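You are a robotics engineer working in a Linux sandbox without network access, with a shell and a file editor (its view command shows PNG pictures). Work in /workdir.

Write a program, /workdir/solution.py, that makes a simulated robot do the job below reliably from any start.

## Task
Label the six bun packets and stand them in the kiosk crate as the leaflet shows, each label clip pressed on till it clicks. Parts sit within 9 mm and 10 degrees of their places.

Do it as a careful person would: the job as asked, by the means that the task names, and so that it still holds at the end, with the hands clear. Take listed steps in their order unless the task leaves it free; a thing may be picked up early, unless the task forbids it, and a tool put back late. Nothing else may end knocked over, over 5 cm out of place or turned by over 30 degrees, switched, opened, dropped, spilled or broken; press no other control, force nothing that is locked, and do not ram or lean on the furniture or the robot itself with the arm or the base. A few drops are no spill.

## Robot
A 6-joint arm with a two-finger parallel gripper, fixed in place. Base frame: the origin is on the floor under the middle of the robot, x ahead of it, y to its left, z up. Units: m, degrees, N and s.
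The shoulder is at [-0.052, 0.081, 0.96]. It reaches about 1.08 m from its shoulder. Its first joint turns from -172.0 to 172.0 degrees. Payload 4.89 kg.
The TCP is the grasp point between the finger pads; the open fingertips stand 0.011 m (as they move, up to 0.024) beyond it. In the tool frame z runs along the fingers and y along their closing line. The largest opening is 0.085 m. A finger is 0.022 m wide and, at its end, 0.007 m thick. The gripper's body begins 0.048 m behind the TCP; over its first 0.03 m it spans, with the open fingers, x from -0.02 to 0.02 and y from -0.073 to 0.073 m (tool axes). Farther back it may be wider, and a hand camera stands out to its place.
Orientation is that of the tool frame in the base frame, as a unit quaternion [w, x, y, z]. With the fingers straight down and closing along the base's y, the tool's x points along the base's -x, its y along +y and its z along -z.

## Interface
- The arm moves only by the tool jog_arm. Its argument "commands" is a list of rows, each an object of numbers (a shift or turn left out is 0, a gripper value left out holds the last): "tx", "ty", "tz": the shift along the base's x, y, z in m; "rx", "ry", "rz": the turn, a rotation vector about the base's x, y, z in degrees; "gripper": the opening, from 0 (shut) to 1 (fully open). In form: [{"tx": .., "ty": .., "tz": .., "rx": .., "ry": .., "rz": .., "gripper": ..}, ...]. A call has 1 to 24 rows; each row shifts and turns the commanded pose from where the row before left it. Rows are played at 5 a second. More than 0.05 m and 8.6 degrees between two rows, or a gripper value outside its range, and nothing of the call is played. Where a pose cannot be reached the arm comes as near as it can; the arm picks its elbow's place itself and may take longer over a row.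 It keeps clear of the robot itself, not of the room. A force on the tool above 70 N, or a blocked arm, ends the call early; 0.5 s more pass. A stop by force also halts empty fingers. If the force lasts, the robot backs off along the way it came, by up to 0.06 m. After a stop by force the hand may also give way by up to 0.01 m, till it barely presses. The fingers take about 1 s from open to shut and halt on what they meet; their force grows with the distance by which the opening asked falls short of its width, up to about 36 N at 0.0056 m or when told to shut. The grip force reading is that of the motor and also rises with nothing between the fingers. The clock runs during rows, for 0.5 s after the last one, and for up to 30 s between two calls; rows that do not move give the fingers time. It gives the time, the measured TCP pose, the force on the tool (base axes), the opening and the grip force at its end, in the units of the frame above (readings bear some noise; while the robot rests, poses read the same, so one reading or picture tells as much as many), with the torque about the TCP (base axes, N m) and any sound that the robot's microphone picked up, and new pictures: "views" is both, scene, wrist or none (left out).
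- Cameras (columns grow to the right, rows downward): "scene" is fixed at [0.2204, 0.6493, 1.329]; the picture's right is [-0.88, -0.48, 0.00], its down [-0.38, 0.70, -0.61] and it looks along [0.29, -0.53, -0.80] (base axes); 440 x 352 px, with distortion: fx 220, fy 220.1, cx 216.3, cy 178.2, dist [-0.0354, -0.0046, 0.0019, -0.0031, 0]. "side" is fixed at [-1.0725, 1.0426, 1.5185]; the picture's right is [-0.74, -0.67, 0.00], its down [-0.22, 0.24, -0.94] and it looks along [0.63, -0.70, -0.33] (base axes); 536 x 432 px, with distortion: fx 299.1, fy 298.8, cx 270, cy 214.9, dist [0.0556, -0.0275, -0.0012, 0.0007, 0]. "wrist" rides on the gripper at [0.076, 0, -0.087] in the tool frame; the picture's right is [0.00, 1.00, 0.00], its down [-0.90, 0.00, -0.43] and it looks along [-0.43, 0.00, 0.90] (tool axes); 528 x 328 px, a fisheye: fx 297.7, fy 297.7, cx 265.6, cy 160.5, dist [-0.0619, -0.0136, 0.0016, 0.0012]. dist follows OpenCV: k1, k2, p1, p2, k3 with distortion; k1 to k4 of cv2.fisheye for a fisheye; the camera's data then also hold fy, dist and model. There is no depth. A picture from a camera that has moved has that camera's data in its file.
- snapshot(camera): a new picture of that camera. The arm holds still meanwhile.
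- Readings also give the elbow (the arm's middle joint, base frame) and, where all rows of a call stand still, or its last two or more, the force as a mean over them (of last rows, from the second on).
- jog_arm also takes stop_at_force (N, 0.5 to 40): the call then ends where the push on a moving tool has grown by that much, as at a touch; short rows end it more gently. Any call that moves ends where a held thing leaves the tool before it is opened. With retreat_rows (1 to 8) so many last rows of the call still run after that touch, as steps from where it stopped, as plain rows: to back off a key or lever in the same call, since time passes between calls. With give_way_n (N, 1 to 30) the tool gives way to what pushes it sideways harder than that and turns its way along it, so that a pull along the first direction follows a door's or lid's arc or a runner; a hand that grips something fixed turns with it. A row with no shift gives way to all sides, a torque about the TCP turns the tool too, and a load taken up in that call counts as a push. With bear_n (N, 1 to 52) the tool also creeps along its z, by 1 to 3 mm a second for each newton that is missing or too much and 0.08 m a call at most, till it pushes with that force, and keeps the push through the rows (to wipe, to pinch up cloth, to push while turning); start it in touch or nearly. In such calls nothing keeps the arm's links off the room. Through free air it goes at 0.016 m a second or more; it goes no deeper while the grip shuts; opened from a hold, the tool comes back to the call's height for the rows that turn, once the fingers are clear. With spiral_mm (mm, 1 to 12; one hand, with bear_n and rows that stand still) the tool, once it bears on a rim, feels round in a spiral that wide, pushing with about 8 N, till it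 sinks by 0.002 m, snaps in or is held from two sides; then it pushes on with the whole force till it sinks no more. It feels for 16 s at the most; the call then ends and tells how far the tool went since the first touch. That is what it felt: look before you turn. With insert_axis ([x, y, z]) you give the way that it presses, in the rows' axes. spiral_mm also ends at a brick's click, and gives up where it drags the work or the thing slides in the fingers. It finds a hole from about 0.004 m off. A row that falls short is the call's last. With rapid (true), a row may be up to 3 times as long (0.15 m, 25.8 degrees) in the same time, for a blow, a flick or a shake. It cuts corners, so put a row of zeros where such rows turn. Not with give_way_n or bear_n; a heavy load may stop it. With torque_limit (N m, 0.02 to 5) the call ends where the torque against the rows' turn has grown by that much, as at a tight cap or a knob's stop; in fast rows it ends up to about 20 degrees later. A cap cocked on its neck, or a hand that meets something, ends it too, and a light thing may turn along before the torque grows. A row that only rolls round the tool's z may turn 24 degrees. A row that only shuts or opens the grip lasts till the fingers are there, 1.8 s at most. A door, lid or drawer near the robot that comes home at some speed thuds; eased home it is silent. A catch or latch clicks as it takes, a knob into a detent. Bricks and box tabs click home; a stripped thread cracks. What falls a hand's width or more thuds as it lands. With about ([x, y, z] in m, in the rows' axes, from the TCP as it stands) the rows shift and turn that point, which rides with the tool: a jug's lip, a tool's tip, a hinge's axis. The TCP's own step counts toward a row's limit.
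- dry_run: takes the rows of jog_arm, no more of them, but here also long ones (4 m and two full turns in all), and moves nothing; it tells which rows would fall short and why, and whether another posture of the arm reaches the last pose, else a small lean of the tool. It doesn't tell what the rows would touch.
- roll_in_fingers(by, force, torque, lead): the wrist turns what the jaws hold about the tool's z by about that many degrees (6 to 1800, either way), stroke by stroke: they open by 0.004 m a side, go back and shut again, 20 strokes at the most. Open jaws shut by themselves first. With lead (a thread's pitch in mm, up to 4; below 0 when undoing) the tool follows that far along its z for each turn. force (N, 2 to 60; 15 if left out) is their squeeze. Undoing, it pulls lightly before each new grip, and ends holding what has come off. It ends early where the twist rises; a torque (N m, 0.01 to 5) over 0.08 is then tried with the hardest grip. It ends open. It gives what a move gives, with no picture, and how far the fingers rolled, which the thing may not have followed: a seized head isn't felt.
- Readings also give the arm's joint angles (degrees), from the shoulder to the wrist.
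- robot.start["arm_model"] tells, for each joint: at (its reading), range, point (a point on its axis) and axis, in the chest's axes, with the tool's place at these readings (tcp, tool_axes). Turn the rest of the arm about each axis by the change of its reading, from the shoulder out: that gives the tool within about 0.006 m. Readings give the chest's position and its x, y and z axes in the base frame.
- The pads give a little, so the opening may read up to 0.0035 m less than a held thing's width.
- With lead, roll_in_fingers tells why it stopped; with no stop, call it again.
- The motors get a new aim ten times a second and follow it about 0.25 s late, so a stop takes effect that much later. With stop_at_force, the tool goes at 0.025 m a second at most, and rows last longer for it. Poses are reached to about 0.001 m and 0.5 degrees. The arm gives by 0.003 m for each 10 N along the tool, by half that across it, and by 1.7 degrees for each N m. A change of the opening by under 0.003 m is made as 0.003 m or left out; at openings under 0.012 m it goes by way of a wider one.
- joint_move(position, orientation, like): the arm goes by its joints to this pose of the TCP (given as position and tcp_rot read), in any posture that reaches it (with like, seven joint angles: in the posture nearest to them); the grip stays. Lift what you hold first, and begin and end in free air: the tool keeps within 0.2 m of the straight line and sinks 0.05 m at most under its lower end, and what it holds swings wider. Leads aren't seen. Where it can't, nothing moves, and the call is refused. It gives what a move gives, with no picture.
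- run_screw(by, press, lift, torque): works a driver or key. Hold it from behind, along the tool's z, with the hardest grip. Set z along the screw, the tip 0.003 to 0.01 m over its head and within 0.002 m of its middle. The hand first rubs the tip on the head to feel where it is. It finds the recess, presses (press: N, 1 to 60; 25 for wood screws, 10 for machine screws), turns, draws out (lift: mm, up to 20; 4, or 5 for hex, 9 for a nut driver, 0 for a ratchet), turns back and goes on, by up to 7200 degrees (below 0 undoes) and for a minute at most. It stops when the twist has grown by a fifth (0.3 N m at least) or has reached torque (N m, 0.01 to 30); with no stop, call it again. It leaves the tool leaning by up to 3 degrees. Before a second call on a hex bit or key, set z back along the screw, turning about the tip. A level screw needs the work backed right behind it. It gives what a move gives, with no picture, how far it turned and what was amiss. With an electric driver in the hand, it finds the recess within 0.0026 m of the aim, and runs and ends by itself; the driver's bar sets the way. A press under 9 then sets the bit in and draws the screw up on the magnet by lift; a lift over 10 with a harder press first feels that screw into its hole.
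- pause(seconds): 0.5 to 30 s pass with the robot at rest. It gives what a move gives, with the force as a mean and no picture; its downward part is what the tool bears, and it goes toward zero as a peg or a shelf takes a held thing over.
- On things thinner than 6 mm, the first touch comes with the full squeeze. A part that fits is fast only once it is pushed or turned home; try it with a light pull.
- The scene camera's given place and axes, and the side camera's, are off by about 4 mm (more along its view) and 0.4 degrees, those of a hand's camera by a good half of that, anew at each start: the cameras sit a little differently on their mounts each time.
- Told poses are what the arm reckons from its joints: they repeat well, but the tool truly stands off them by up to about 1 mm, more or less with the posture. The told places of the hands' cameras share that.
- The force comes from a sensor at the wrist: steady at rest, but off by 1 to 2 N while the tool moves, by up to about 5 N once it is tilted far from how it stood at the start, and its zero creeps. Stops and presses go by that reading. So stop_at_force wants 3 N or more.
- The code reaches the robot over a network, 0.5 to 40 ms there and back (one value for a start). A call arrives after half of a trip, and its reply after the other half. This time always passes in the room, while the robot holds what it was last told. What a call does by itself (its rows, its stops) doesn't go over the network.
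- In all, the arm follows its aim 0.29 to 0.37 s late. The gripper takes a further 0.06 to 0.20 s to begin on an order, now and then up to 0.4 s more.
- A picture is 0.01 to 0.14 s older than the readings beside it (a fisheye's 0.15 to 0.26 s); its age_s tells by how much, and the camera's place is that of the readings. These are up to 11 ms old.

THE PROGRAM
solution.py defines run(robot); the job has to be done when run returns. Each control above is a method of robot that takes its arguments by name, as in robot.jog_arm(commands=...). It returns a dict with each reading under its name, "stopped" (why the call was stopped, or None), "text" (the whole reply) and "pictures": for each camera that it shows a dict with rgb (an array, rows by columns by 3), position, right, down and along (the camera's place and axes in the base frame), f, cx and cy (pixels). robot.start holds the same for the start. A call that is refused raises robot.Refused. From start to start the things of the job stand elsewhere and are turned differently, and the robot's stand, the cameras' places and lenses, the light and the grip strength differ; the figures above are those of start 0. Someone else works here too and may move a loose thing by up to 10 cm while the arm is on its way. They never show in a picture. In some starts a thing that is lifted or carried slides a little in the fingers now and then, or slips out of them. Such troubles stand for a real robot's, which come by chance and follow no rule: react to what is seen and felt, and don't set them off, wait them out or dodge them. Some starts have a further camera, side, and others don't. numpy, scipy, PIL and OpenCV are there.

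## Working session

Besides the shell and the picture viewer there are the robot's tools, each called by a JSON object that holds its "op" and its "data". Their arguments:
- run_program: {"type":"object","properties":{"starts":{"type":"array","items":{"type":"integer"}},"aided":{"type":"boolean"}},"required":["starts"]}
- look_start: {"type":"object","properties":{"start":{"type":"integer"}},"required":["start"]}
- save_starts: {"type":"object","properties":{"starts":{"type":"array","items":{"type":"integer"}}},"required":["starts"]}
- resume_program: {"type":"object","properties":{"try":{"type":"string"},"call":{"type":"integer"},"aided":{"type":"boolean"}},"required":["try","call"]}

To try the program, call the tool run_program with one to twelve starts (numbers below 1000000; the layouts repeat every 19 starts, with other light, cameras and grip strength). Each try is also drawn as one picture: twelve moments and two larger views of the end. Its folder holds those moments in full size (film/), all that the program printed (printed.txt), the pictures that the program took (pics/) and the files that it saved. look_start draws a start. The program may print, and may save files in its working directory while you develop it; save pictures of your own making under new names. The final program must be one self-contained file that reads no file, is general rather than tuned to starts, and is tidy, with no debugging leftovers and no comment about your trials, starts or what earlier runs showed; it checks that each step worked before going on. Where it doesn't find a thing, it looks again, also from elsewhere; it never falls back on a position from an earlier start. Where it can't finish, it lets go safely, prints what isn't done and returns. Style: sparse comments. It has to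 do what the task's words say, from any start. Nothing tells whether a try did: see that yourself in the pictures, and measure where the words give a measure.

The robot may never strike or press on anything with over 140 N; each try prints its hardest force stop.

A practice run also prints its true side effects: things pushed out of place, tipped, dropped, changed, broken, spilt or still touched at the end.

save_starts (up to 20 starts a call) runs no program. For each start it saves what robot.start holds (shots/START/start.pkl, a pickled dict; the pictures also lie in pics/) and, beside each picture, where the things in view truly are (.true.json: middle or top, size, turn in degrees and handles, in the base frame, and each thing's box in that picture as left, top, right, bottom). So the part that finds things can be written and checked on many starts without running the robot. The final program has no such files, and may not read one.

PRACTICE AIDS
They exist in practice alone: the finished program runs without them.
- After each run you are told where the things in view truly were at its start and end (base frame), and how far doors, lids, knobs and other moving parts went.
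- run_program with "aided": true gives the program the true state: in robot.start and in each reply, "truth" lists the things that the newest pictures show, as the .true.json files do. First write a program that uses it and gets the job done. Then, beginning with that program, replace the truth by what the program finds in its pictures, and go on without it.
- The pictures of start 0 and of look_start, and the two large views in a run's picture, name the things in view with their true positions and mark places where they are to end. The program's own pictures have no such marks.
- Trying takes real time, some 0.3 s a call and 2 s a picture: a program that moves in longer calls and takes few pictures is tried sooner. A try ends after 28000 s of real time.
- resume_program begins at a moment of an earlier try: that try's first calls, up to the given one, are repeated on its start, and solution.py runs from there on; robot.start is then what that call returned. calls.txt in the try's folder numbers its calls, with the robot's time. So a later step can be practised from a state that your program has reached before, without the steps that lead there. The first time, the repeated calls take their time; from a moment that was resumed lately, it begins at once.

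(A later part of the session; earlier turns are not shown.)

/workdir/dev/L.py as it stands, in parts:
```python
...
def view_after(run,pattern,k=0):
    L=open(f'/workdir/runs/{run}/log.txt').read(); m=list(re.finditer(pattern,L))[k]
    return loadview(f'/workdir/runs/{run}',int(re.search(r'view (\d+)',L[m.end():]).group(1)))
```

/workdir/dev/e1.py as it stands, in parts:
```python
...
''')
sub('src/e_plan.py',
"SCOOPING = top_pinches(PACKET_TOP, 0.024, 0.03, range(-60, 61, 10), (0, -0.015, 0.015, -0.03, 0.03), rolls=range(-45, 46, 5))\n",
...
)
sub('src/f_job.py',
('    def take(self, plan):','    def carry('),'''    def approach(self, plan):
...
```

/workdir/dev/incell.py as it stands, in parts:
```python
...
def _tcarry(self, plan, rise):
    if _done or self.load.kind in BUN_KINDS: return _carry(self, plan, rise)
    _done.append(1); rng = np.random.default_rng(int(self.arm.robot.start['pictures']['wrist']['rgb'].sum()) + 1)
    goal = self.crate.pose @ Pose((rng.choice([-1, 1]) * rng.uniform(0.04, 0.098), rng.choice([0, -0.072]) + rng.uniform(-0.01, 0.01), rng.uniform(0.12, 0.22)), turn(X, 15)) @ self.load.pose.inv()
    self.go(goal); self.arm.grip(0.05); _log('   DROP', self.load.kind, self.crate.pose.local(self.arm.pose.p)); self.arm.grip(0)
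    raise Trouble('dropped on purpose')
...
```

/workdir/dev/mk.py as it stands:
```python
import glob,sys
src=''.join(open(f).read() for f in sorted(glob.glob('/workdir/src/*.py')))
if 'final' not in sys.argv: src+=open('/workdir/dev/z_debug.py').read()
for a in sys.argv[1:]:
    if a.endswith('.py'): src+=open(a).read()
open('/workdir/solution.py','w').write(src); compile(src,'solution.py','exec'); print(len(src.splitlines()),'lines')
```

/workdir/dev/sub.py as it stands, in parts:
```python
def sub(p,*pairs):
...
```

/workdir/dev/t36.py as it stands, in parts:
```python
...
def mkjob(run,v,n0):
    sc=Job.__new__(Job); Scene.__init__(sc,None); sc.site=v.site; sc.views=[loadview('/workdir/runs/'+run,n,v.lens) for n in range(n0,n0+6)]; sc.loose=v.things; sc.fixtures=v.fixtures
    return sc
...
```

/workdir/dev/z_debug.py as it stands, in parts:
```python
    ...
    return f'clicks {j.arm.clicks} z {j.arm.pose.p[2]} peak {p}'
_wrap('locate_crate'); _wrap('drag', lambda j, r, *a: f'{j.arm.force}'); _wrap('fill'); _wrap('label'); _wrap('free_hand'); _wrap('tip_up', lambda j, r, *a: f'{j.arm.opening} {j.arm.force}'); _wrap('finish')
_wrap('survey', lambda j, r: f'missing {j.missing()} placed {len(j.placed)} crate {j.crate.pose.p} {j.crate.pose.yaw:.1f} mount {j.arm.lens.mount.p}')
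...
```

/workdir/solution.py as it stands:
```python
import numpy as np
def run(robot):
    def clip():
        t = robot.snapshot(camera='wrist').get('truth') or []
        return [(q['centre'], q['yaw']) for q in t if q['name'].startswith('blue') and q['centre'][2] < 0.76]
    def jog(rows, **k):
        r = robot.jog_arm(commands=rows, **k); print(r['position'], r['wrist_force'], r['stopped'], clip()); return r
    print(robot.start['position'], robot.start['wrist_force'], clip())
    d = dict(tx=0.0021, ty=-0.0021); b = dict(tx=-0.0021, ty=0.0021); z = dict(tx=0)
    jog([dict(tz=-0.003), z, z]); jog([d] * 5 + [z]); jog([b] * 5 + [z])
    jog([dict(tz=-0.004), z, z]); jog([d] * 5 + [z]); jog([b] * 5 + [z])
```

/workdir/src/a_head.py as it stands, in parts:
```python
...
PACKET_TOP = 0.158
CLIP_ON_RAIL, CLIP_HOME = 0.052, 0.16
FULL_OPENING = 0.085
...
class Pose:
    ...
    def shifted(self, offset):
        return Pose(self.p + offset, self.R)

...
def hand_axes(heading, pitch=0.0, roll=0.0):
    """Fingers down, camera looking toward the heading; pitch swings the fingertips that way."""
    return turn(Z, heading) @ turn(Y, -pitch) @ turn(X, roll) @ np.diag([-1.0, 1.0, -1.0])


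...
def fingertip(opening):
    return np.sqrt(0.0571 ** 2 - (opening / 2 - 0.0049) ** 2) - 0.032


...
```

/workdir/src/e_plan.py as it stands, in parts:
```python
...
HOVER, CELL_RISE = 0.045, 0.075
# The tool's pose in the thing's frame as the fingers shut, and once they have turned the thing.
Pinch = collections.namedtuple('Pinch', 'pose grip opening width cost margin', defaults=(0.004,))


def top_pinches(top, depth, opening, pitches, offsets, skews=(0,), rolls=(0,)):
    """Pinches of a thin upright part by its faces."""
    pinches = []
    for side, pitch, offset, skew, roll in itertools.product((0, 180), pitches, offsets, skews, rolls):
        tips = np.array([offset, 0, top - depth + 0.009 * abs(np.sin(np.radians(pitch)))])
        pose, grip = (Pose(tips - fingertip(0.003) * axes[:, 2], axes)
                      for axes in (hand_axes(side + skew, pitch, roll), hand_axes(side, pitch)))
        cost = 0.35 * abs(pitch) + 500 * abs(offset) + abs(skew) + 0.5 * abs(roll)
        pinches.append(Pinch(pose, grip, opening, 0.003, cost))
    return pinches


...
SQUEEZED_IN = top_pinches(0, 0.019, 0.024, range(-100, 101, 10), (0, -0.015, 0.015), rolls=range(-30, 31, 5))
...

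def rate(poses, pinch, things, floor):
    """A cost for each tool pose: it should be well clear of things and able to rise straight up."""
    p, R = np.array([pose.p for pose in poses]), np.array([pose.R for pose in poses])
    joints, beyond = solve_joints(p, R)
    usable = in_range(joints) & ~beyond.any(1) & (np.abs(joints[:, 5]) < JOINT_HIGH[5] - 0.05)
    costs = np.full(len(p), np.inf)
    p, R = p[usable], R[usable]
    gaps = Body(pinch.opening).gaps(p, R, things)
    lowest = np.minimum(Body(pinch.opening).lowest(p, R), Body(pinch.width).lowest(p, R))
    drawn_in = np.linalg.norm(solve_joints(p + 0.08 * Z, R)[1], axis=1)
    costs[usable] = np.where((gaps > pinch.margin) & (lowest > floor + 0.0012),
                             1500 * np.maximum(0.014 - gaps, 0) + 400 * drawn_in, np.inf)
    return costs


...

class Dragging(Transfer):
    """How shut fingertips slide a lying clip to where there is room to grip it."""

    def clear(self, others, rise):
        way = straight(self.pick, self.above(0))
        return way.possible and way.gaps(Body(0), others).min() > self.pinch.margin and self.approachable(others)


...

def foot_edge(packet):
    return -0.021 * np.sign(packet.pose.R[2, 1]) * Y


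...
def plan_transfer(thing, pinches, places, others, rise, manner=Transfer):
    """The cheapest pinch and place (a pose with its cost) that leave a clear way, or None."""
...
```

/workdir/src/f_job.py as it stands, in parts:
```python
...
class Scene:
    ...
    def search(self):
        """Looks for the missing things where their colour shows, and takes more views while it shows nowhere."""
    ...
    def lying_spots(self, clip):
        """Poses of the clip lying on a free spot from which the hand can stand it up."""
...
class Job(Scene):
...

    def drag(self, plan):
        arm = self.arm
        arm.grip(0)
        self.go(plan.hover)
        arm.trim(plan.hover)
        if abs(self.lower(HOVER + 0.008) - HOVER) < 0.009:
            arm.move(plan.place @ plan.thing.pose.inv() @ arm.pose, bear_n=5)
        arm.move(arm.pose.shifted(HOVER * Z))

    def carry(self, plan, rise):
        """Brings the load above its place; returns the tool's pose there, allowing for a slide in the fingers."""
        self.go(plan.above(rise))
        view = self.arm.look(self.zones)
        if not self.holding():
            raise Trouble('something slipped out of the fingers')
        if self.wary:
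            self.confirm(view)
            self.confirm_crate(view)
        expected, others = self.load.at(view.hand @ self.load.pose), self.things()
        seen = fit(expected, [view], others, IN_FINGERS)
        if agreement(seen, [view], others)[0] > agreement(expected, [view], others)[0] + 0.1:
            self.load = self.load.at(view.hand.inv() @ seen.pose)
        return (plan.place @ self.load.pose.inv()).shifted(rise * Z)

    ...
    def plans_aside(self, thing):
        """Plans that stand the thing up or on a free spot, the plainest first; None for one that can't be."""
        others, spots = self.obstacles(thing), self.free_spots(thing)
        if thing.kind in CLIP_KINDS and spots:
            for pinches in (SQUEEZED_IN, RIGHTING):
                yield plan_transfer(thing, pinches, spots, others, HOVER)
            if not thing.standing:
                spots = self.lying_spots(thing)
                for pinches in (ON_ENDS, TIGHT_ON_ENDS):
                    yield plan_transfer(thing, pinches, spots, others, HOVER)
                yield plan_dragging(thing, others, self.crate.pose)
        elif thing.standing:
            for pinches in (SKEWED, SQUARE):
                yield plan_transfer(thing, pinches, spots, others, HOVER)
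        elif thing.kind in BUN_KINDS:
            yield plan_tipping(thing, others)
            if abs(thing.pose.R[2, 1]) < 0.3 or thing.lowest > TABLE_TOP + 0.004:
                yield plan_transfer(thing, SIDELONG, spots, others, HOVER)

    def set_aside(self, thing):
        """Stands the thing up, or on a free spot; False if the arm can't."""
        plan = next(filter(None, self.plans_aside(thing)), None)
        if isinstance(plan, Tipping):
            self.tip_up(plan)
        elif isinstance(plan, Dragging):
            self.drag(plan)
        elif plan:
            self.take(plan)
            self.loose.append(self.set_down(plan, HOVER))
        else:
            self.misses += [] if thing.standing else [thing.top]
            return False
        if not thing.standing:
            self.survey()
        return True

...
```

```bash
cd /workdir/dev; cat > /tmp/e.py <<'E'
from sub import sub
sub('src/e_plan.py',
 ("def top_pinches(", "def rate("), '''def top_pinches(top, depth, opening, pitches, offsets, skews=(0,), rolls=(0,), margin=0.004):
    """Pinches of a thin upright part by its faces."""
    pinches = []
    for side, pitch, offset, skew, roll in itertools.product((0, 180), pitches, offsets, skews, rolls):
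        tips = np.array([offset, 0, top - depth + 0.009 * abs(np.sin(np.radians(pitch)))])
        pose, grip = (Pose(tips - fingertip(0.003) * axes[:, 2], axes)
                      for axes in (hand_axes(side + skew, pitch, roll), hand_axes(side, pitch)))
        cost = 0.35 * abs(pitch) + 500 * abs(offset) + abs(skew) + 0.5 * abs(roll)
        pinches.append(Pinch(pose, grip, opening, 0.003, cost, margin))
    return pinches


def end_pinches(pitches, opening, offsets=(0,), margin=0.004):
    """Pinches of a clip by its ends; of a lying one with the fingers' lowest corner just above its floor."""
    pinches = []
    for side, sign, pitch, offset, depth, extra in itertools.product(
            (90, -90), (1, -1), pitches, offsets, (18, 12, 23), range(3)):
        axes = hand_axes(side, sign * pitch)
        rise = 11 * abs(np.cos(np.radians(pitch))) - 2 + extra if pitch > 30 else 0
        tips = np.array([0, -np.sign(axes[1, 2]) * rise, -depth]) / 1000
        grip = Pose(tips - fingertip(CLIP_LENGTH) * axes[:, 2], axes)
        cost = 3 * extra + abs(depth - 18) + 2000 * abs(offset)
        pinches.append(Pinch(grip.shifted(offset * X), grip, opening, CLIP_LENGTH, cost, margin))
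    return pinches


ALONG_FIN = (0, -0.015, 0.015, -0.03, 0.03)
SQUARE = top_pinches(PACKET_TOP, 0.024, 0.034, range(-35, 36, 5), ALONG_FIN[:3])
SKEWED = top_pinches(PACKET_TOP, 0.024, 0.07, range(-60, 61, 5), ALONG_FIN, range(-56, 57, 4))
SIDELONG = top_pinches(PACKET_TOP, 0.022, 0.03, range(-70, 71, 10), ALONG_FIN, rolls=range(-10, 11, 5))
SCOOPING = top_pinches(PACKET_TOP, 0.024, 0.03, range(-50, 51, 10), ALONG_FIN, rolls=range(-50, 51, 5))
ON_FACES = [top_pinches(0, 0.019, opening, range(-35, 36, 5), (0, -0.01, 0.01)) for opening in (0.034, 0.02)]
STANDING_UP = [top_pinches(0, 0.019, 0.024, range(-100, 101, 10), ALONG_FIN[:3], rolls=range(-30, 31, 5)),
               top_pinches(0, 0.013, 0.016, range(-30, 31, 10), ALONG_FIN[:3], rolls=range(-25, 26, 5), margin=0.001),
               end_pinches((0, 10, 20), 0.076, (0, -0.004, 0.004), 0.001)]
RIGHTING = end_pinches((40, 50, 60), 0.082)
LAYING_DOWN = [end_pinches((60, 75, 90, 105, 120), 0.082), end_pinches((75, 85, 95, 105), 0.071, (0, -0.0025, 0.0025), 0.0005)]


''',
 ("class Dragging", "def foot_edge"), "",
 "'pose grip opening width cost margin', defaults=(0.004,))", "'pose grip opening width cost margin')")
sub('src/a_head.py', "CLIP_ON_RAIL, CLIP_HOME = 0.052, 0.16", "CLIP_LENGTH, CLIP_ON_RAIL, CLIP_HOME = 0.062, 0.052, 0.16")
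sub('src/f_job.py',
 ("    def drag(self, plan):", "    def carry("), "",
 "        elif isinstance(plan, Dragging):\n            self.drag(plan)\n", "",
 ("            for pinches in (SQUEEZED_IN, RIGHTING):", "        elif thing.standing:"), '''            for pinches in STANDING_UP + [RIGHTING] * (not thing.standing):
                yield plan_transfer(thing, pinches, spots, others, HOVER)
            for pinches in [] if thing.standing else LAYING_DOWN:
                yield plan_transfer(thing, pinches, self.lying_spots(thing), others, HOVER)
''')
E
python3 -c "
import sys; sys.path.insert(0,'.'); exec(open('/tmp/e.py').read())"; sed -i "s/ _wrap('drag', lambda j, r, \*a: f'{j.arm.force}');//" z_debug.py
cat > t43.py <<'E'
from t36 import *
run='028_start46'; L=open(f'/workdir/runs/{run}/log.txt').read(); n0=int(re.search(r'label something slipped.*?view (\d+)',L,re.S).group(1))
v=view_after(run,r'\[541\] label'); t=[t for t in v.loose if not t.standing][0]
sc=mkjob(run,v,n0); sc.crate=[x for x in v.things if x.kind=='wood'][0]; sc.loose=[x for x in v.things if x is not sc.crate]; C=sc.crate.pose
t0p=t.pose
rng=np.random.default_rng(0)
for row in (0,-0.072):
  for w in (-0.02,-0.014,-0.007,0,0.007,0.014,0.02):
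    out=[]
    for u in (0.04,0.05,0.06,0.07,0.08,0.09,0.1):
        t.pose=C@Pose((u,row+w,0.038)); p=next(filter(None,sc.plans_aside(t)),None); out.append(f'{p.pinch.opening*1000:2.0f}' if p else '--')
    print(row,w,' '.join(out))
for u in (0.052,0.054,0.056,0.058,0.064,0.066,0.068,0.07):
    t.pose=t0p; t.pose=t.pose.shifted((C((u,0,0))-t.middle)*(1,1,0)); p=next(filter(None,sc.plans_aside(t)),None); print(u,bool(p),end='; ')
E
python3 t43.py
```

```text
0 -0.02 -- -- -- -- -- -- --
0 -0.014 -- 76 76 76 -- -- --
0 -0.007 16 16 16 16 16 16 16
0 0 16 16 16 16 16 16 16
0 0.007 16 16 16 16 16 16 16
0 0.014 -- 76 76 76 -- -- --
0 0.02 -- -- -- -- -- -- --
-0.072 -0.02 -- -- -- -- -- -- --
-0.072 -0.014 -- 76 76 76 -- -- --
-0.072 -0.007 16 16 16 16 16 16 16
-0.072 0 16 16 16 16 16 16 16
-0.072 0.007 16 16 16 16 16 16 16
-0.072 0.014 -- 76 76 76 -- -- --
-0.072 0.02 -- -- -- -- -- -- --
0.052 True; 0.054 True; 0.056 True; 0.058 True; 0.064 True; 0.066 True; 0.068 True; 0.07 False; 
```

```bash
cd /workdir; sed -i 's/rng.uniform(0.04, 0.098)/rng.uniform(0.05, 0.07)/' dev/incell.py; python3 dev/mk.py dev/incell.py
```

```text
1712 lines
```

{"op": "run_program", "data": {"starts": [5,6,14,2], "aided": true}}

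```text
start 5: the program ran to its end; ended at 243 s after 127 calls; force stops 0; side effects: none; picture: runs/031_start5/film.png
truly, at the start (base frame, m): golden bun packet middle [0.406, 0.802, 0.819], turned -177.0 degrees; golden bun packet middle [0.684, 0.521, 0.819], turned 110.0 degrees; sugared bun packet middle [0.646, 0.766, 0.819], turned -156.0 degrees; sugared bun packet middle [0.137, 0.753, 0.819], turned 41.0 degrees; cocoa bun packet middle [0.128, 0.61, 0.819], turned -102.0 degrees; cocoa bun packet middle [0.64, 0.659, 0.819], turned -25.0 degrees; red label clip middle [0.449, 0.466, 0.777], turned 2.0 degrees; red label clip middle [0.221, 0.459, 0.777], turned 2.0 degrees; green label clip middle [0.145, 0.456, 0.777], turned 2.0 degrees; green label clip middle [0.373, 0.464, 0.777], turned 2.0 degrees; blue label clip middle [0.297, 0.461, 0.777], turned 2.0 degrees; blue label clip middle [0.525, 0.469, 0.777], turned 2.0 degrees; label rail middle [0.335, 0.463, 0.765], turned 2.0 degrees; wooden kiosk crate middle [0.385, 0.645, 0.776], turned 0.0 degrees
truly, at the end (base frame, m): golden bun packet middle [0.406, 0.802, 0.819], turned -177.0 degrees; golden bun packet middle [0.684, 0.521, 0.819], turned 110.0 degrees; sugared bun packet middle [0.646, 0.766, 0.819], turned -156.0 degrees; sugared bun packet middle [0.137, 0.753, 0.819], turned 41.0 degrees; cocoa bun packet middle [0.317, 0.716, 0.827], turned -180.0 degrees; cocoa bun packet middle [0.453, 0.715, 0.827], turned 0.0 degrees; red label clip middle [0.449, 0.466, 0.777], turned 2.0 degrees; red label clip middle [0.221, 0.459, 0.777], turned 2.0 degrees; green label clip middle [0.145, 0.456, 0.777], turned 2.0 degrees; green label clip middle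 [0.373, 0.464, 0.777], turned 2.0 degrees; blue label clip middle [0.429, 0.637, 0.752], turned -3.0 degrees; blue label clip middle [0.453, 0.715, 0.893], turned 0.0 degrees; wooden kiosk crate middle [0.385, 0.645, 0.776], turned 0.0 degrees; leaflet middle [0.342, 0.944, 0.873], turned -1.0 degrees; label rail middle [0.335, 0.463, 0.765], turned 2.0 degrees

start 6: the program ran to its end; ended at 243 s after 134 calls; force stops 0; side effects: none; picture: runs/031_start6/film.png
truly, at the start (base frame, m): golden bun packet middle [0.664, 0.546, 0.819], turned 151.0 degrees; golden bun packet middle [0.851, 0.411, 0.819], turned 133.0 degrees; sugared bun packet middle [0.993, 0.179, 0.819], turned -56.0 degrees; sugared bun packet middle [0.586, 0.473, 0.819], turned -82.0 degrees; cocoa bun packet middle [0.47, 0.429, 0.819], turned 128.0 degrees; cocoa bun packet middle [0.934, 0.104, 0.819], turned -48.0 degrees; red label clip middle [0.728, 0.057, 0.777], turned -42.0 degrees; red label clip middle [0.56, 0.211, 0.777], turned -42.0 degrees; green label clip middle [0.504, 0.262, 0.777], turned -42.0 degrees; green label clip middle [0.672, 0.109, 0.777], turned -42.0 degrees; blue label clip middle [0.616, 0.16, 0.777], turned -42.0 degrees; blue label clip middle [0.784, 0.006, 0.777], turned -42.0 degrees; red sticker middle [0.317, 0.6, 0.815], turned -45.0 degrees; label feeder middle [0.351, 0.634, 0.777], turned -45.0 degrees
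truly, at the end (base frame, m): golden bun packet middle [0.664, 0.546, 0.819], turned 151.0 degrees; golden bun packet middle [0.851, 0.411, 0.819], turned 133.0 degrees; sugared bun packet middle [0.993, 0.179, 0.819], turned -56.0 degrees; sugared bun packet middle [0.586, 0.473, 0.819], turned -82.0 degrees; cocoa bun packet middle [0.863, 0.294, 0.827], turned 135.0 degrees; cocoa bun packet middle [0.767, 0.389, 0.827], turned -45.0 degrees; red label clip middle [0.728, 0.057, 0.777], turned -42.0 degrees; red label clip middle [0.56, 0.211, 0.777], turned -42.0 degrees; green label clip middle [0.504, 0.262, 0.777], turned -42.0 degrees; green label clip middle [0.672, 0.109, 0.777], turned -42.0 degrees; blue label clip middle [0.741, 0.209, 0.752], turned -48.0 degrees; blue label clip middle [0.863, 0.294, 0.893], turned -45.0 degrees; wooden kiosk crate middle [0.764, 0.29, 0.776], turned -45.0 degrees; leaflet middle [1.006, 0.504, 0.873], turned -41.0 degrees; label rail middle [0.644, 0.134, 0.765], turned -42.0 degrees

start 14: the program ran to its end; ended at 626 s after 358 calls; force stops 0; side effects: none; picture: runs/031_start14/film.png
truly, at the start (base frame, m): golden bun packet middle [0.691, 0.596, 0.819], turned 111.0 degrees; golden bun packet middle [0.856, -0.004, 0.819], turned -81.0 degrees; sugared bun packet middle [0.962, 0.175, 0.819], turned -18.0 degrees; sugared bun packet middle [0.511, 0.498, 0.819], turned -48.0 degrees; cocoa bun packet middle [0.555, 0.377, 0.819], turned -124.0 degrees; cocoa bun packet middle [0.892, 0.09, 0.819], turned -47.0 degrees; red label clip middle [0.7, 0.003, 0.777], turned -43.0 degrees; red label clip middle [0.532, 0.157, 0.777], turned -43.0 degrees; green label clip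 middle [0.476, 0.208, 0.777], turned -43.0 degrees; green label clip middle [0.644, 0.054, 0.777], turned -43.0 degrees; blue label clip middle [0.588, 0.106, 0.777], turned -43.0 degrees; blue label clip middle [0.756, -0.049, 0.777], turned -43.0 degrees; red sticker middle [0.281, 0.564, 0.815], turned -45.0 degrees; label feeder middle [0.315, 0.598, 0.777], turned -45.0 degrees; gift box right inner wall middle [0.187, 0.655, 0.741], turned to 0.0 degrees (shut 90.0, open 0.0); wooden kiosk crate middle [0.728, 0.255, 0.776], turned -45.0 degrees
truly, at the end (base frame, m): golden bun packet middle [0.691, 0.596, 0.819], turned 111.0 degrees; golden bun packet middle [0.856, -0.004, 0.819], turned -81.0 degrees; sugared bun packet middle [0.962, 0.175, 0.819], turned -18.0 degrees; sugared bun packet middle [0.511, 0.498, 0.819], turned -48.0 degrees; cocoa bun packet middle [0.731, 0.354, 0.827], turned 135.0 degrees; cocoa bun packet middle [0.829, 0.256, 0.827], turned -45.0 degrees; red label clip middle [0.7, 0.003, 0.777], turned -43.0 degrees; red label clip middle [0.532, 0.157, 0.777], turned -43.0 degrees; green label clip middle [0.476, 0.208, 0.777], turned -43.0 degrees; green label clip middle [0.644, 0.054, 0.777], turned -43.0 degrees; blue label clip middle [0.71, 0.166, 0.752], turned -42.0 degrees; blue label clip middle [0.756, -0.049, 0.777], turned -43.0 degrees; wooden kiosk crate middle [0.728, 0.255, 0.776], turned -45.0 degrees; label rail middle [0.616, 0.08, 0.765], turned -43.0 degrees; leaflet middle [0.956, 0.45, 0.873], turned -45.0 degrees
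truly, parts that move: gift box right inner wall turns from 90 (shut) to 0 (open) degrees: 0 at the start, 0 to 0 on the way, 0 at the end
Stopped: the fingers met something.

start 2: the program ran to its end; ended at 240 s after 134 calls; force stops 0; side effects: none; picture: runs/031_start2/film.png
truly, at the start (base frame, m): golden bun packet middle [0.728, 0.583, 0.819], turned 145.0 degrees; golden bun packet middle [0.948, -0.022, 0.819], turned -128.0 degrees; sugared bun packet middle [1.058, 0.169, 0.819], turned -32.0 degrees; sugared bun packet middle [0.702, 0.472, 0.819], turned 142.0 degrees; cocoa bun packet middle [0.603, 0.391, 0.819], turned -30.0 degrees; cocoa bun packet middle [0.991, 0.115, 0.819], turned -50.0 degrees; red label clip middle [0.771, 0.06, 0.777], turned -47.0 degrees; red label clip middle [0.614, 0.226, 0.777], turned -47.0 degrees; green label clip middle [0.562, 0.281, 0.777], turned -47.0 degrees; green label clip middle [0.718, 0.115, 0.777], turned -47.0 degrees; blue label clip middle [0.666, 0.17, 0.777], turned -47.0 degrees; blue label clip middle [0.823, 0.005, 0.777], turned -47.0 degrees; label rail middle [0.692, 0.143, 0.765], turned -47.0 degrees
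truly, at the end (base frame, m): golden bun packet middle [0.728, 0.583, 0.819], turned 145.0 degrees; golden bun packet middle [0.948, -0.022, 0.819], turned -128.0 degrees; sugared bun packet middle [1.058, 0.169, 0.819], turned -32.0 degrees; sugared bun packet middle [0.702, 0.472, 0.819], turned 142.0 degrees; cocoa bun packet middle [0.932, 0.291, 0.827], turned -45.0 degrees; cocoa bun packet middle [0.836, 0.389, 0.827], turned -45.0 degrees; red label clip middle [0.77, 0.06, 0.777], turned -47.0 degrees; red label clip middle [0.614, 0.226, 0.777], turned -47.0 degrees; green label clip middle [0.562, 0.281, 0.777], turned -47.0 degrees; green label clip middle [0.718, 0.115, 0.777], turned -47.0 degrees; blue label clip middle [0.892, 0.236, 0.752], turned -50.0 degrees; blue label clip middle [0.932, 0.291, 0.893], turned -45.0 degrees; wooden kiosk crate middle [0.834, 0.29, 0.776], turned -45.0 degrees; leaflet middle [1.073, 0.498, 0.873], turned -44.0 degrees; label rail middle [0.692, 0.143, 0.765], turned -47.0 degrees
```

```bash
cd /workdir; for s in 5 6 14 2; do echo == $s; sed -n '/DROP/,$p' runs/031_start$s/log.txt | grep -E "!!|OFF|set_aside|> examine|reply|back_off|DROP|\] take" | grep -v "heard: snap" | grep -vE "!! (fill|label|set_aside)|> set_aside True|\] set_aside"| cut -c1-165 | head -12; done
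```

```text
== 5
[135]    DROP blue [0.0593 0.003  0.132 ]
[147]    OFF blue label clip [0.429, 0.637, 0.752] yaw -3.0 tilt 94 by 0.196
[196]   -> examine True missing [] last ['blue@[0.428 0.621 0.751] TILT 95 z [-0.06 -0.99 -0.08]'] [0.4288 0.6363 0.7519] 
[206]   -> set_aside False 
[206] take blue@[0.526 0.468 0.792] pitch 0 open 0.034 mis 0 cost 0 to [0.453 0.715 0.908]
== 6
[134]    DROP blue [ 0.0532 -0.0771  0.2144]
[145]    OFF blue label clip [0.741, 0.209, 0.752] yaw -48.0 tilt 94 by 0.211
[192]   -> examine True missing [] last ['blue@[0.753 0.219 0.751] TILT 95 z [ 0.74  0.66 -0.08]'] [0.7421 0.2091 0.7519] 
[201]   -> set_aside False 
[201] take blue@[0.787 0.005 0.792] pitch 0 open 0.034 mis 0 cost 0 to [0.864 0.293 0.908]
== 14
[135]    DROP blue [ 0.0519 -0.0714  0.1981]
[146]    OFF blue label clip [0.71, 0.166, 0.752] yaw -42.0 tilt 94 by 0.222
[193]   -> examine True missing [] last ['blue@[0.7   0.155 0.751] TILT 95 z [-0.67 -0.74 -0.08]'] [0.71   0.1661 0.7519] 
[203] take blue@[0.7   0.155 0.751] TILT 95 z [-0.67 -0.74 -0.08] pitch 95 open 0.071 mis 0 cost 31 to [0.417 0.396 0.743]
[217]    back_off width 0.0717 F [-0.5  0.1  1.7] off [ 0.7127  0.3099 24.929 ]
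[220]   !! take the fingers met something
[272]   -> examine True missing [] last ['blue@[0.7   0.155 0.751] TILT 95 z [-0.67 -0.74 -0.08]'] [0.7101 0.1661 0.7519] 
[281] take blue@[0.7   0.155 0.751] TILT 95 z [-0.67 -0.74 -0.08] pitch 95 open 0.071 mis 0 cost 31 to [0.417 0.396 0.743]
[296]    back_off width 0.0717 F [-1.   0.6  1.3] off [ 0.4834 -0.1752 24.629 ]
[299]   !! take the fingers met something
[351]   -> examine True missing [] last ['blue@[0.7   0.155 0.751] TILT 95 z [-0.67 -0.74 -0.08]'] [0.71   0.1662 0.7519] 
[360] take blue@[0.7   0.155 0.751] TILT 95 z [-0.67 -0.74 -0.08] pitch 95 open 0.071 mis 0 cost 31 to [0.417 0.396 0.743]
== 2
[130]    DROP blue [0.0431 0.0025 0.1323]
[142]    OFF blue label clip [0.892, 0.236, 0.752] yaw -50.0 tilt 94 by 0.243
[188]   -> examine True missing [] last ['blue@[0.903 0.245 0.751] TILT 95 z [ 0.76  0.64 -0.08]'] [0.8919 0.2357 0.7519] 
[198]   -> set_aside False 
[198] take blue@[0.823 0.003 0.792] pitch 20 open 0.034 mis 0 cost 7 to [0.934 0.292 0.908]
```

```bash
cd /workdir && wc -l src/*.py && cat src/a_head.py
```

```text
  205 src/a_head.py
  360 src/b_vision.py
  167 src/bb_find.py
  177 src/c_reach.py
   63 src/d_arm.py
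  151 src/e_plan.py
  485 src/f_job.py
 1608 total
"""Stands six bun packets in the kiosk crate and presses a label clip onto each.

Frames: a packet's origin is the middle of its foot, a clip's the middle of its top, the
crate's the middle of its underside. x runs along the thing, z up; the crate's y points back.
"""
import collections
import itertools
import re

import cv2
import numpy as np
from scipy import ndimage
from scipy.optimize import least_squares
from scipy.spatial.transform import Rotation

X, Y, Z = np.eye(3)

# The leaflet's steps in their order: buns, clip colour, the row's y in the crate.
ORDER = (('cocoa', 'blue', 0.072), ('sugared', 'green', 0.0), ('golden', 'red', -0.072))
COLUMNS = (0.069, -0.069)
BUN_KINDS = tuple(step[0] for step in ORDER)
CLIP_KINDS = tuple(step[1] for step in ORDER)
NAMES = {kind: kind + (' packet' if kind in BUN_KINDS else ' clip') for kind in BUN_KINDS + CLIP_KINDS}

TABLE_TOP = 0.74
CRATE_RIM, DIVIDERS, CRATE_FLOOR = 0.0695, 0.0423, 0.008
PACKET_TOP = 0.158
CLIP_LENGTH, CLIP_ON_RAIL, CLIP_HOME = 0.062, 0.052, 0.16
FULL_OPENING = 0.085
LENS = np.array([0.076, 0.0, -0.087])


class Trouble(Exception):
    """A step did not work out."""


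# ---------------------------------------------------------------- geometry

def unit(v):
    v = np.asarray(v, float)
    return v / (np.linalg.norm(v, axis=-1, keepdims=True) + 1e-12)


def turn(axis, degrees):
    return Rotation.from_rotvec(np.radians(degrees) * unit(axis)).as_matrix()


def bearing(v):
    return np.degrees(np.arctan2(v[1], v[0]))


def direction(degrees):
    return turn(Z, degrees)[:, 0]


def wrap(degrees, period=360):
    return (degrees + period / 2) % period - period / 2


class Pose:
    def __init__(self, p=(0, 0, 0), R=np.eye(3)):
        self.p, self.R = np.array(p, float), np.array(R, float)

    def __matmul__(self, other):
        return Pose(self(other.p), self.R @ other.R)

    def __call__(self, points):
        return np.asarray(points, float) @ self.R.T + self.p

    def local(self, points):
        return (np.asarray(points, float) - self.p) @ self.R

    def inv(self):
        return Pose(-self.p @ self.R, self.R.T)

    def shifted(self, offset):
        return Pose(self.p + offset, self.R)

    def nudged(self, step):
        """Shifted by step[:3] and turned by the rotation vector step[3:], in its own axes."""
        return self @ Pose(step[:3], Rotation.from_rotvec(step[3:]).as_matrix())

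    def turn_to(self, other):
        return Rotation.from_matrix(other.R @ self.R.T).as_rotvec()

    def toward(self, other, share):
        rest = Rotation.from_rotvec(share * self.turn_to(other)).as_matrix()
        return Pose(self.p + share * (other.p - self.p), rest @ self.R)

    @property
    def yaw(self):
        return bearing(self.R[:, 0])

    @property
    def tilt(self):
        return np.degrees(np.arccos(np.clip(self.R[2, 2], -1, 1)))


def upright(p, yaw):
    return Pose(p, turn(Z, yaw))


HALF_TURN = upright((0, 0, 0), 180)


def hand_axes(heading, pitch=0.0, roll=0.0):
    """Fingers down, camera looking toward the heading; pitch swings the fingertips that way."""
    return turn(Z, heading) @ turn(Y, -pitch) @ turn(X, roll) @ np.diag([-1.0, 1.0, -1.0])


def box(xs, ys, zs):
    return np.array(list(itertools.product(xs, ys, zs)), float)


def edges(part, spacing=0.012):
    low, high = part.min(0), part.max(0)
    ticks = [np.linspace(a, b, 2 + int((b - a) / spacing)) for a, b in zip(low, high)]
    ends = list(zip(low, high))
    return np.vstack([box(*ends[:i], ticks[i], *ends[i + 1:]) for i in range(3)])


def bun(centre):
    k = np.arange(160) + 0.5
    height = 1 - 2 * k / len(k)
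    ring, angle = np.sqrt(1 - height ** 2), k * np.pi * (3 - np.sqrt(5))
    ball = np.stack([ring * np.cos(angle), ring * np.sin(angle), height], 1)
    return centre + np.sign(ball) * np.abs(ball) ** BUN_ROUNDNESS * BUN_RADII


def clip_leg(side):
    return np.array([(x, side * y, z) for x in (-0.031, 0.031)
                     for y, z in ((0.0, 0.0), (0.0027, 0.0), (0.0038, -0.03), (0.005, -0.03))])


BUN_RADII, BUN_ROUNDNESS = np.array([0.0253, 0.0187, 0.0243]), 0.85
BUN_CENTRES = box((-0.028, 0.028), (0,), (0.031, 0.085))
PACKET_LOOK = [bun(c) for c in BUN_CENTRES]
LOWER_BUNS, UPPER_BUNS = PACKET_LOOK[0::2], PACKET_LOOK[1::2]
PACKET_BULK = [box((-0.057, 0.057), (-0.021, 0.021), (0, 0.112)),
               box((-0.054, 0.054), (-0.011, 0.011), (0.112, 0.125)),
               box((-0.052, 0.052), (-0.002, 0.002), (0.125, PACKET_TOP))]
CLIP_SHAPE = [clip_leg(-1), clip_leg(1)]
CRATE_SHAPE = (
    [box((s * 0.133, s * 0.145), (-0.108, 0.108), (0, CRATE_RIM)) for s in (-1, 1)]
    + [box((-0.145, 0.145), (s * 0.1, s * 0.108), (0, CRATE_RIM)) for s in (-1, 1)]
    + [box((-0.133, 0.133), (s * 0.0285, s * 0.0435), (0, DIVIDERS)) for s in (-1, 1)]
    + [box((-0.005, 0.005), (-0.1, 0.1), (0, DIVIDERS))])
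CRATE_SOLID = box((-0.145, 0.145), (-0.108, 0.108), (0, CRATE_RIM))
LEAFLET_FACE = np.vstack([box((-0.21, 0.21), (0,), (0,)), box((-0.21, 0.21), (0.187,), (0.266,))])
RAIL_SHAPE = [box((-0.235, 0.235), (-0.02, 0.02), (0, 0.012))]


class Thing:
    """A kind (its colour class), a pose, and convex parts: those that show and those that touch."""

    def __init__(self, kind, pose, look=None, bulk=None):
        self.kind, self.pose, self.name = kind, pose, NAMES.get(kind)
        self.look = look or (PACKET_LOOK if kind in BUN_KINDS else CLIP_SHAPE)
        self.bulk = bulk or (PACKET_BULK if kind in BUN_KINDS else self.look)

    def at(self, pose):
        return Thing(self.kind, pose, self.look, self.bulk)

    @property
    def standing(self):
        return self.pose.tilt < 10

    @property
    def middle(self):
        return self.pose(np.vstack(self.look).mean(0))

    @property
    def top(self):
        return self.pose(np.vstack(self.bulk)[:, 2].max() * Z)

    @property
    def lowest(self):
        return self.pose(np.vstack(self.bulk))[:, 2].min()

    @property
    def rim(self):
        """Points along all its edges."""
        return self.pose(np.vstack([edges(part) for part in self.bulk]))

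    def turned(self, R):
        """Turned about its middle."""
        return self.at(Pose(self.middle, R) @ Pose(-self.middle) @ self.pose)


def fingertip(opening):
    return np.sqrt(0.0571 ** 2 - (opening / 2 - 0.0049) ** 2) - 0.032


def finger_shape(opening):
    half, tip = opening / 2, fingertip(opening)
    parts = []
    for s in (-1, 1):
        parts.append(box((-0.011, 0.011), (s * half, s * (half + 0.013)), (tip - 0.04, tip)))
        parts.append(np.vstack([
            box((-0.014, 0.014), (s * (half + 0.002), s * (half + 0.018)), (tip - 0.036,)),
            box((-0.018, 0.018), (s * (half + 0.002), s * (half + 0.03)), (tip - 0.052,)),
            box((-0.018, 0.018), (s * 0.008, s * 0.062), (-0.06,))]))
    return parts
```

```bash
cd /workdir && cat src/e_plan.py
```

```text
# ---------------------------------------------------------------- choosing grips

HOVER, CELL_RISE = 0.045, 0.075

# The tool's pose in the thing's frame as the fingers shut, and once they have turned the thing.
Pinch = collections.namedtuple('Pinch', 'pose grip opening width cost margin')


def top_pinches(top, depth, opening, pitches, offsets, skews=(0,), rolls=(0,), margin=0.004):
    """Pinches of a thin upright part by its faces."""
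    pinches = []
    for side, pitch, offset, skew, roll in itertools.product((0, 180), pitches, offsets, skews, rolls):
        tips = np.array([offset, 0, top - depth + 0.009 * abs(np.sin(np.radians(pitch)))])
        pose, grip = (Pose(tips - fingertip(0.003) * axes[:, 2], axes)
                      for axes in (hand_axes(side + skew, pitch, roll), hand_axes(side, pitch)))
        cost = 0.35 * abs(pitch) + 500 * abs(offset) + abs(skew) + 0.5 * abs(roll)
        pinches.append(Pinch(pose, grip, opening, 0.003, cost, margin))
    return pinches


def end_pinches(pitches, opening, offsets=(0,), margin=0.004):
    """Pinches of a clip by its ends; of a lying one with the fingers' lowest corner just above its floor."""
    pinches = []
    for side, sign, pitch, offset, depth, extra in itertools.product(
            (90, -90), (1, -1), pitches, offsets, (18, 12, 23), range(3)):
        axes = hand_axes(side, sign * pitch)
        rise = 11 * abs(np.cos(np.radians(pitch))) - 2 + extra if pitch > 30 else 0
        tips = np.array([0, -np.sign(axes[1, 2]) * rise, -depth]) / 1000
        grip = Pose(tips - fingertip(CLIP_LENGTH) * axes[:, 2], axes)
        cost = 3 * extra + abs(depth - 18) + 2000 * abs(offset)
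        pinches.append(Pinch(grip.shifted(offset * X), grip, opening, CLIP_LENGTH, cost, margin))
    return pinches


ALONG_FIN = (0, -0.015, 0.015, -0.03, 0.03)
SQUARE = top_pinches(PACKET_TOP, 0.024, 0.034, range(-35, 36, 5), ALONG_FIN[:3])
SKEWED = top_pinches(PACKET_TOP, 0.024, 0.07, range(-60, 61, 5), ALONG_FIN, range(-56, 57, 4))
SIDELONG = top_pinches(PACKET_TOP, 0.022, 0.03, range(-70, 71, 10), ALONG_FIN, rolls=range(-10, 11, 5))
SCOOPING = top_pinches(PACKET_TOP, 0.024, 0.03, range(-50, 51, 10), ALONG_FIN, rolls=range(-50, 51, 5))
ON_FACES = [top_pinches(0, 0.019, opening, range(-35, 36, 5), (0, -0.01, 0.01)) for opening in (0.034, 0.02)]
STANDING_UP = [top_pinches(0, 0.019, 0.024, range(-100, 101, 10), ALONG_FIN[:3], rolls=range(-30, 31, 5)),
               top_pinches(0, 0.013, 0.016, range(-30, 31, 10), ALONG_FIN[:3], rolls=range(-25, 26, 5), margin=0.001),
               end_pinches((0, 10, 20), 0.076, (0, -0.004, 0.004), 0.001)]
RIGHTING = end_pinches((40, 50, 60), 0.082)
LAYING_DOWN = [end_pinches((60, 75, 90, 105, 120), 0.082), end_pinches((75, 85, 95, 105), 0.071, (0, -0.0025, 0.0025), 0.0005)]


def rate(poses, pinch, things, floor):
    """A cost for each tool pose: it should be well clear of things and able to rise straight up."""
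    p, R = np.array([pose.p for pose in poses]), np.array([pose.R for pose in poses])
    joints, beyond = solve_joints(p, R)
    usable = in_range(joints) & ~beyond.any(1) & (np.abs(joints[:, 5]) < JOINT_HIGH[5] - 0.05)
    costs = np.full(len(p), np.inf)
    p, R = p[usable], R[usable]
    gaps = Body(pinch.opening).gaps(p, R, things)
    lowest = np.minimum(Body(pinch.opening).lowest(p, R), Body(pinch.width).lowest(p, R))
    drawn_in = np.linalg.norm(solve_joints(p + 0.08 * Z, R)[1], axis=1)
    costs[usable] = np.where((gaps > pinch.margin) & (lowest > floor + 0.0012),
                             1500 * np.maximum(0.014 - gaps, 0) + 400 * drawn_in, np.inf)
    return costs


def ranked(costs, count):
    return [i for i in np.argsort(costs)[:count] if np.isfinite(costs[i])]


class Transfer:
    """How the hand takes a thing, and where it sets it down."""

    def __init__(self, thing, pinch, place, cost):
        self.thing, self.pinch, self.place, self.cost = thing, pinch, place, cost
        self.load = thing.at(pinch.grip.inv())

    @property
    def pick(self):
        return self.thing.pose @ self.pinch.pose

    @property
    def hover(self):
        """Off the pick along the pinched faces: upward, or backward where these lie flat."""
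        normal = self.thing.pose.R @ self.pinch.grip.R[:, 1]
        away = Z if abs(normal[2]) < 0.85 else -self.pick.R[:, 2]
        return self.pick.shifted(HOVER * unit(away - normal * (normal @ away)))

    def above(self, rise):
        return (self.place @ self.pinch.grip).shifted(rise * Z)

    def approachable(self, others):
        hand, down = Body(self.pinch.opening), straight(self.hover, self.pick)
        graze = 0 if self.thing.standing else 0.0025
        return (down.possible and down.gaps(hand, others).min() > self.pinch.margin - 0.001
                and down.gaps(hand, [self.thing]).min() > -graze
                and route(neutral(self.hover.p), self.hover, hand, others + [self.thing], 0.007) is not None)

    def clear(self, others, rise):
        pick, loaded, into = self.pick, Body(0.005, self.load), straight(self.above(rise), self.above(0))
        if not (into.possible and into.drawn_in < 0.0005 and self.approachable(others)):
            return False
        if not self.thing.standing:
            return route(self.hover.shifted(0.1 * Z), self.above(rise), loaded, others, 0.01) is not None
        room = min(0.005, distances(self.thing.rim, others).min() - 0.008)
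        return (loaded.gaps(pick.p[None], pick.R[None], others)[0] > room
                and route(pick, self.above(rise), loaded, others) is not None)


class Tipping(Transfer):
    """How loose fingers raise a fallen packet by its fin, about the edge of its foot."""

    @property
    def arc(self):
        foot = self.thing.pose(foot_edge(self.thing))
        fallen, stood = (Pose(foot, pose.R) for pose in (self.thing.pose, self.place))
        lag = np.linalg.norm(self.pinch.pose.turn_to(self.pinch.grip)) / np.radians(self.thing.pose.tilt)
        poses = [fallen.toward(stood, share) @ Pose(-foot_edge(self.thing))
                 @ self.pinch.pose.toward(self.pinch.grip, min(1, share / (lag + 1e-6))) for share in np.linspace(0, 1, 40)]
        return Way(np.array([pose.p for pose in poses]), np.array([pose.R for pose in poses]))

    def clear(self, others, rise):
        arc = self.arc
        return (arc.possible and arc.drawn_in < 0.0005 and self.approachable(others)
                and arc.gaps(Body(self.pinch.opening), others).min() > 0.003)


def foot_edge(packet):
    return -0.021 * np.sign(packet.pose.R[2, 1]) * Y


def plan_tipping(packet, others):
    pose, foot = packet.pose, packet.pose(foot_edge(packet))
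    stood = Pose(foot, turn(np.cross(pose.R[:, 2], Z), pose.tilt)) @ Pose(-foot) @ pose
    if abs(pose.R[2, 0]) > 0.2 or foot[2] > TABLE_TOP + 0.006 or distances(packet.at(stood).rim, others).min() < -0.006:
        return None
    return plan_transfer(packet, SCOOPING, [(stood, 0)], others, HOVER, Tipping)


def plan_transfer(thing, pinches, places, others, rise, manner=Transfer):
    """The cheapest pinch and place (a pose with its cost) that leave a clear way, or None."""
    itself = [thing] if thing.kind in BUN_KINDS and thing.standing else []
    costs = rate([thing.pose @ pinch.pose for pinch in pinches], pinches[0], others + itself, thing.lowest)
    costs += [pinch.cost for pinch in pinches]
    best = None
    for k in ranked(costs, 100 if places else 0):
        if best and costs[k] + min(cost for _, cost in places) > best.cost - 2:
            break
        ends = rate([place @ pinches[k].grip for place, _ in places], pinches[k], others, TABLE_TOP)
        ends += [costs[k] + cost for _, cost in places]
        plans = (manner(thing, pinches[k], places[j][0], ends[j]) for j in ranked(ends, 3))
        best = next((plan for plan in plans if (not best or plan.cost < best.cost - 2) and plan.clear(others, rise)), best)
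    return best
```

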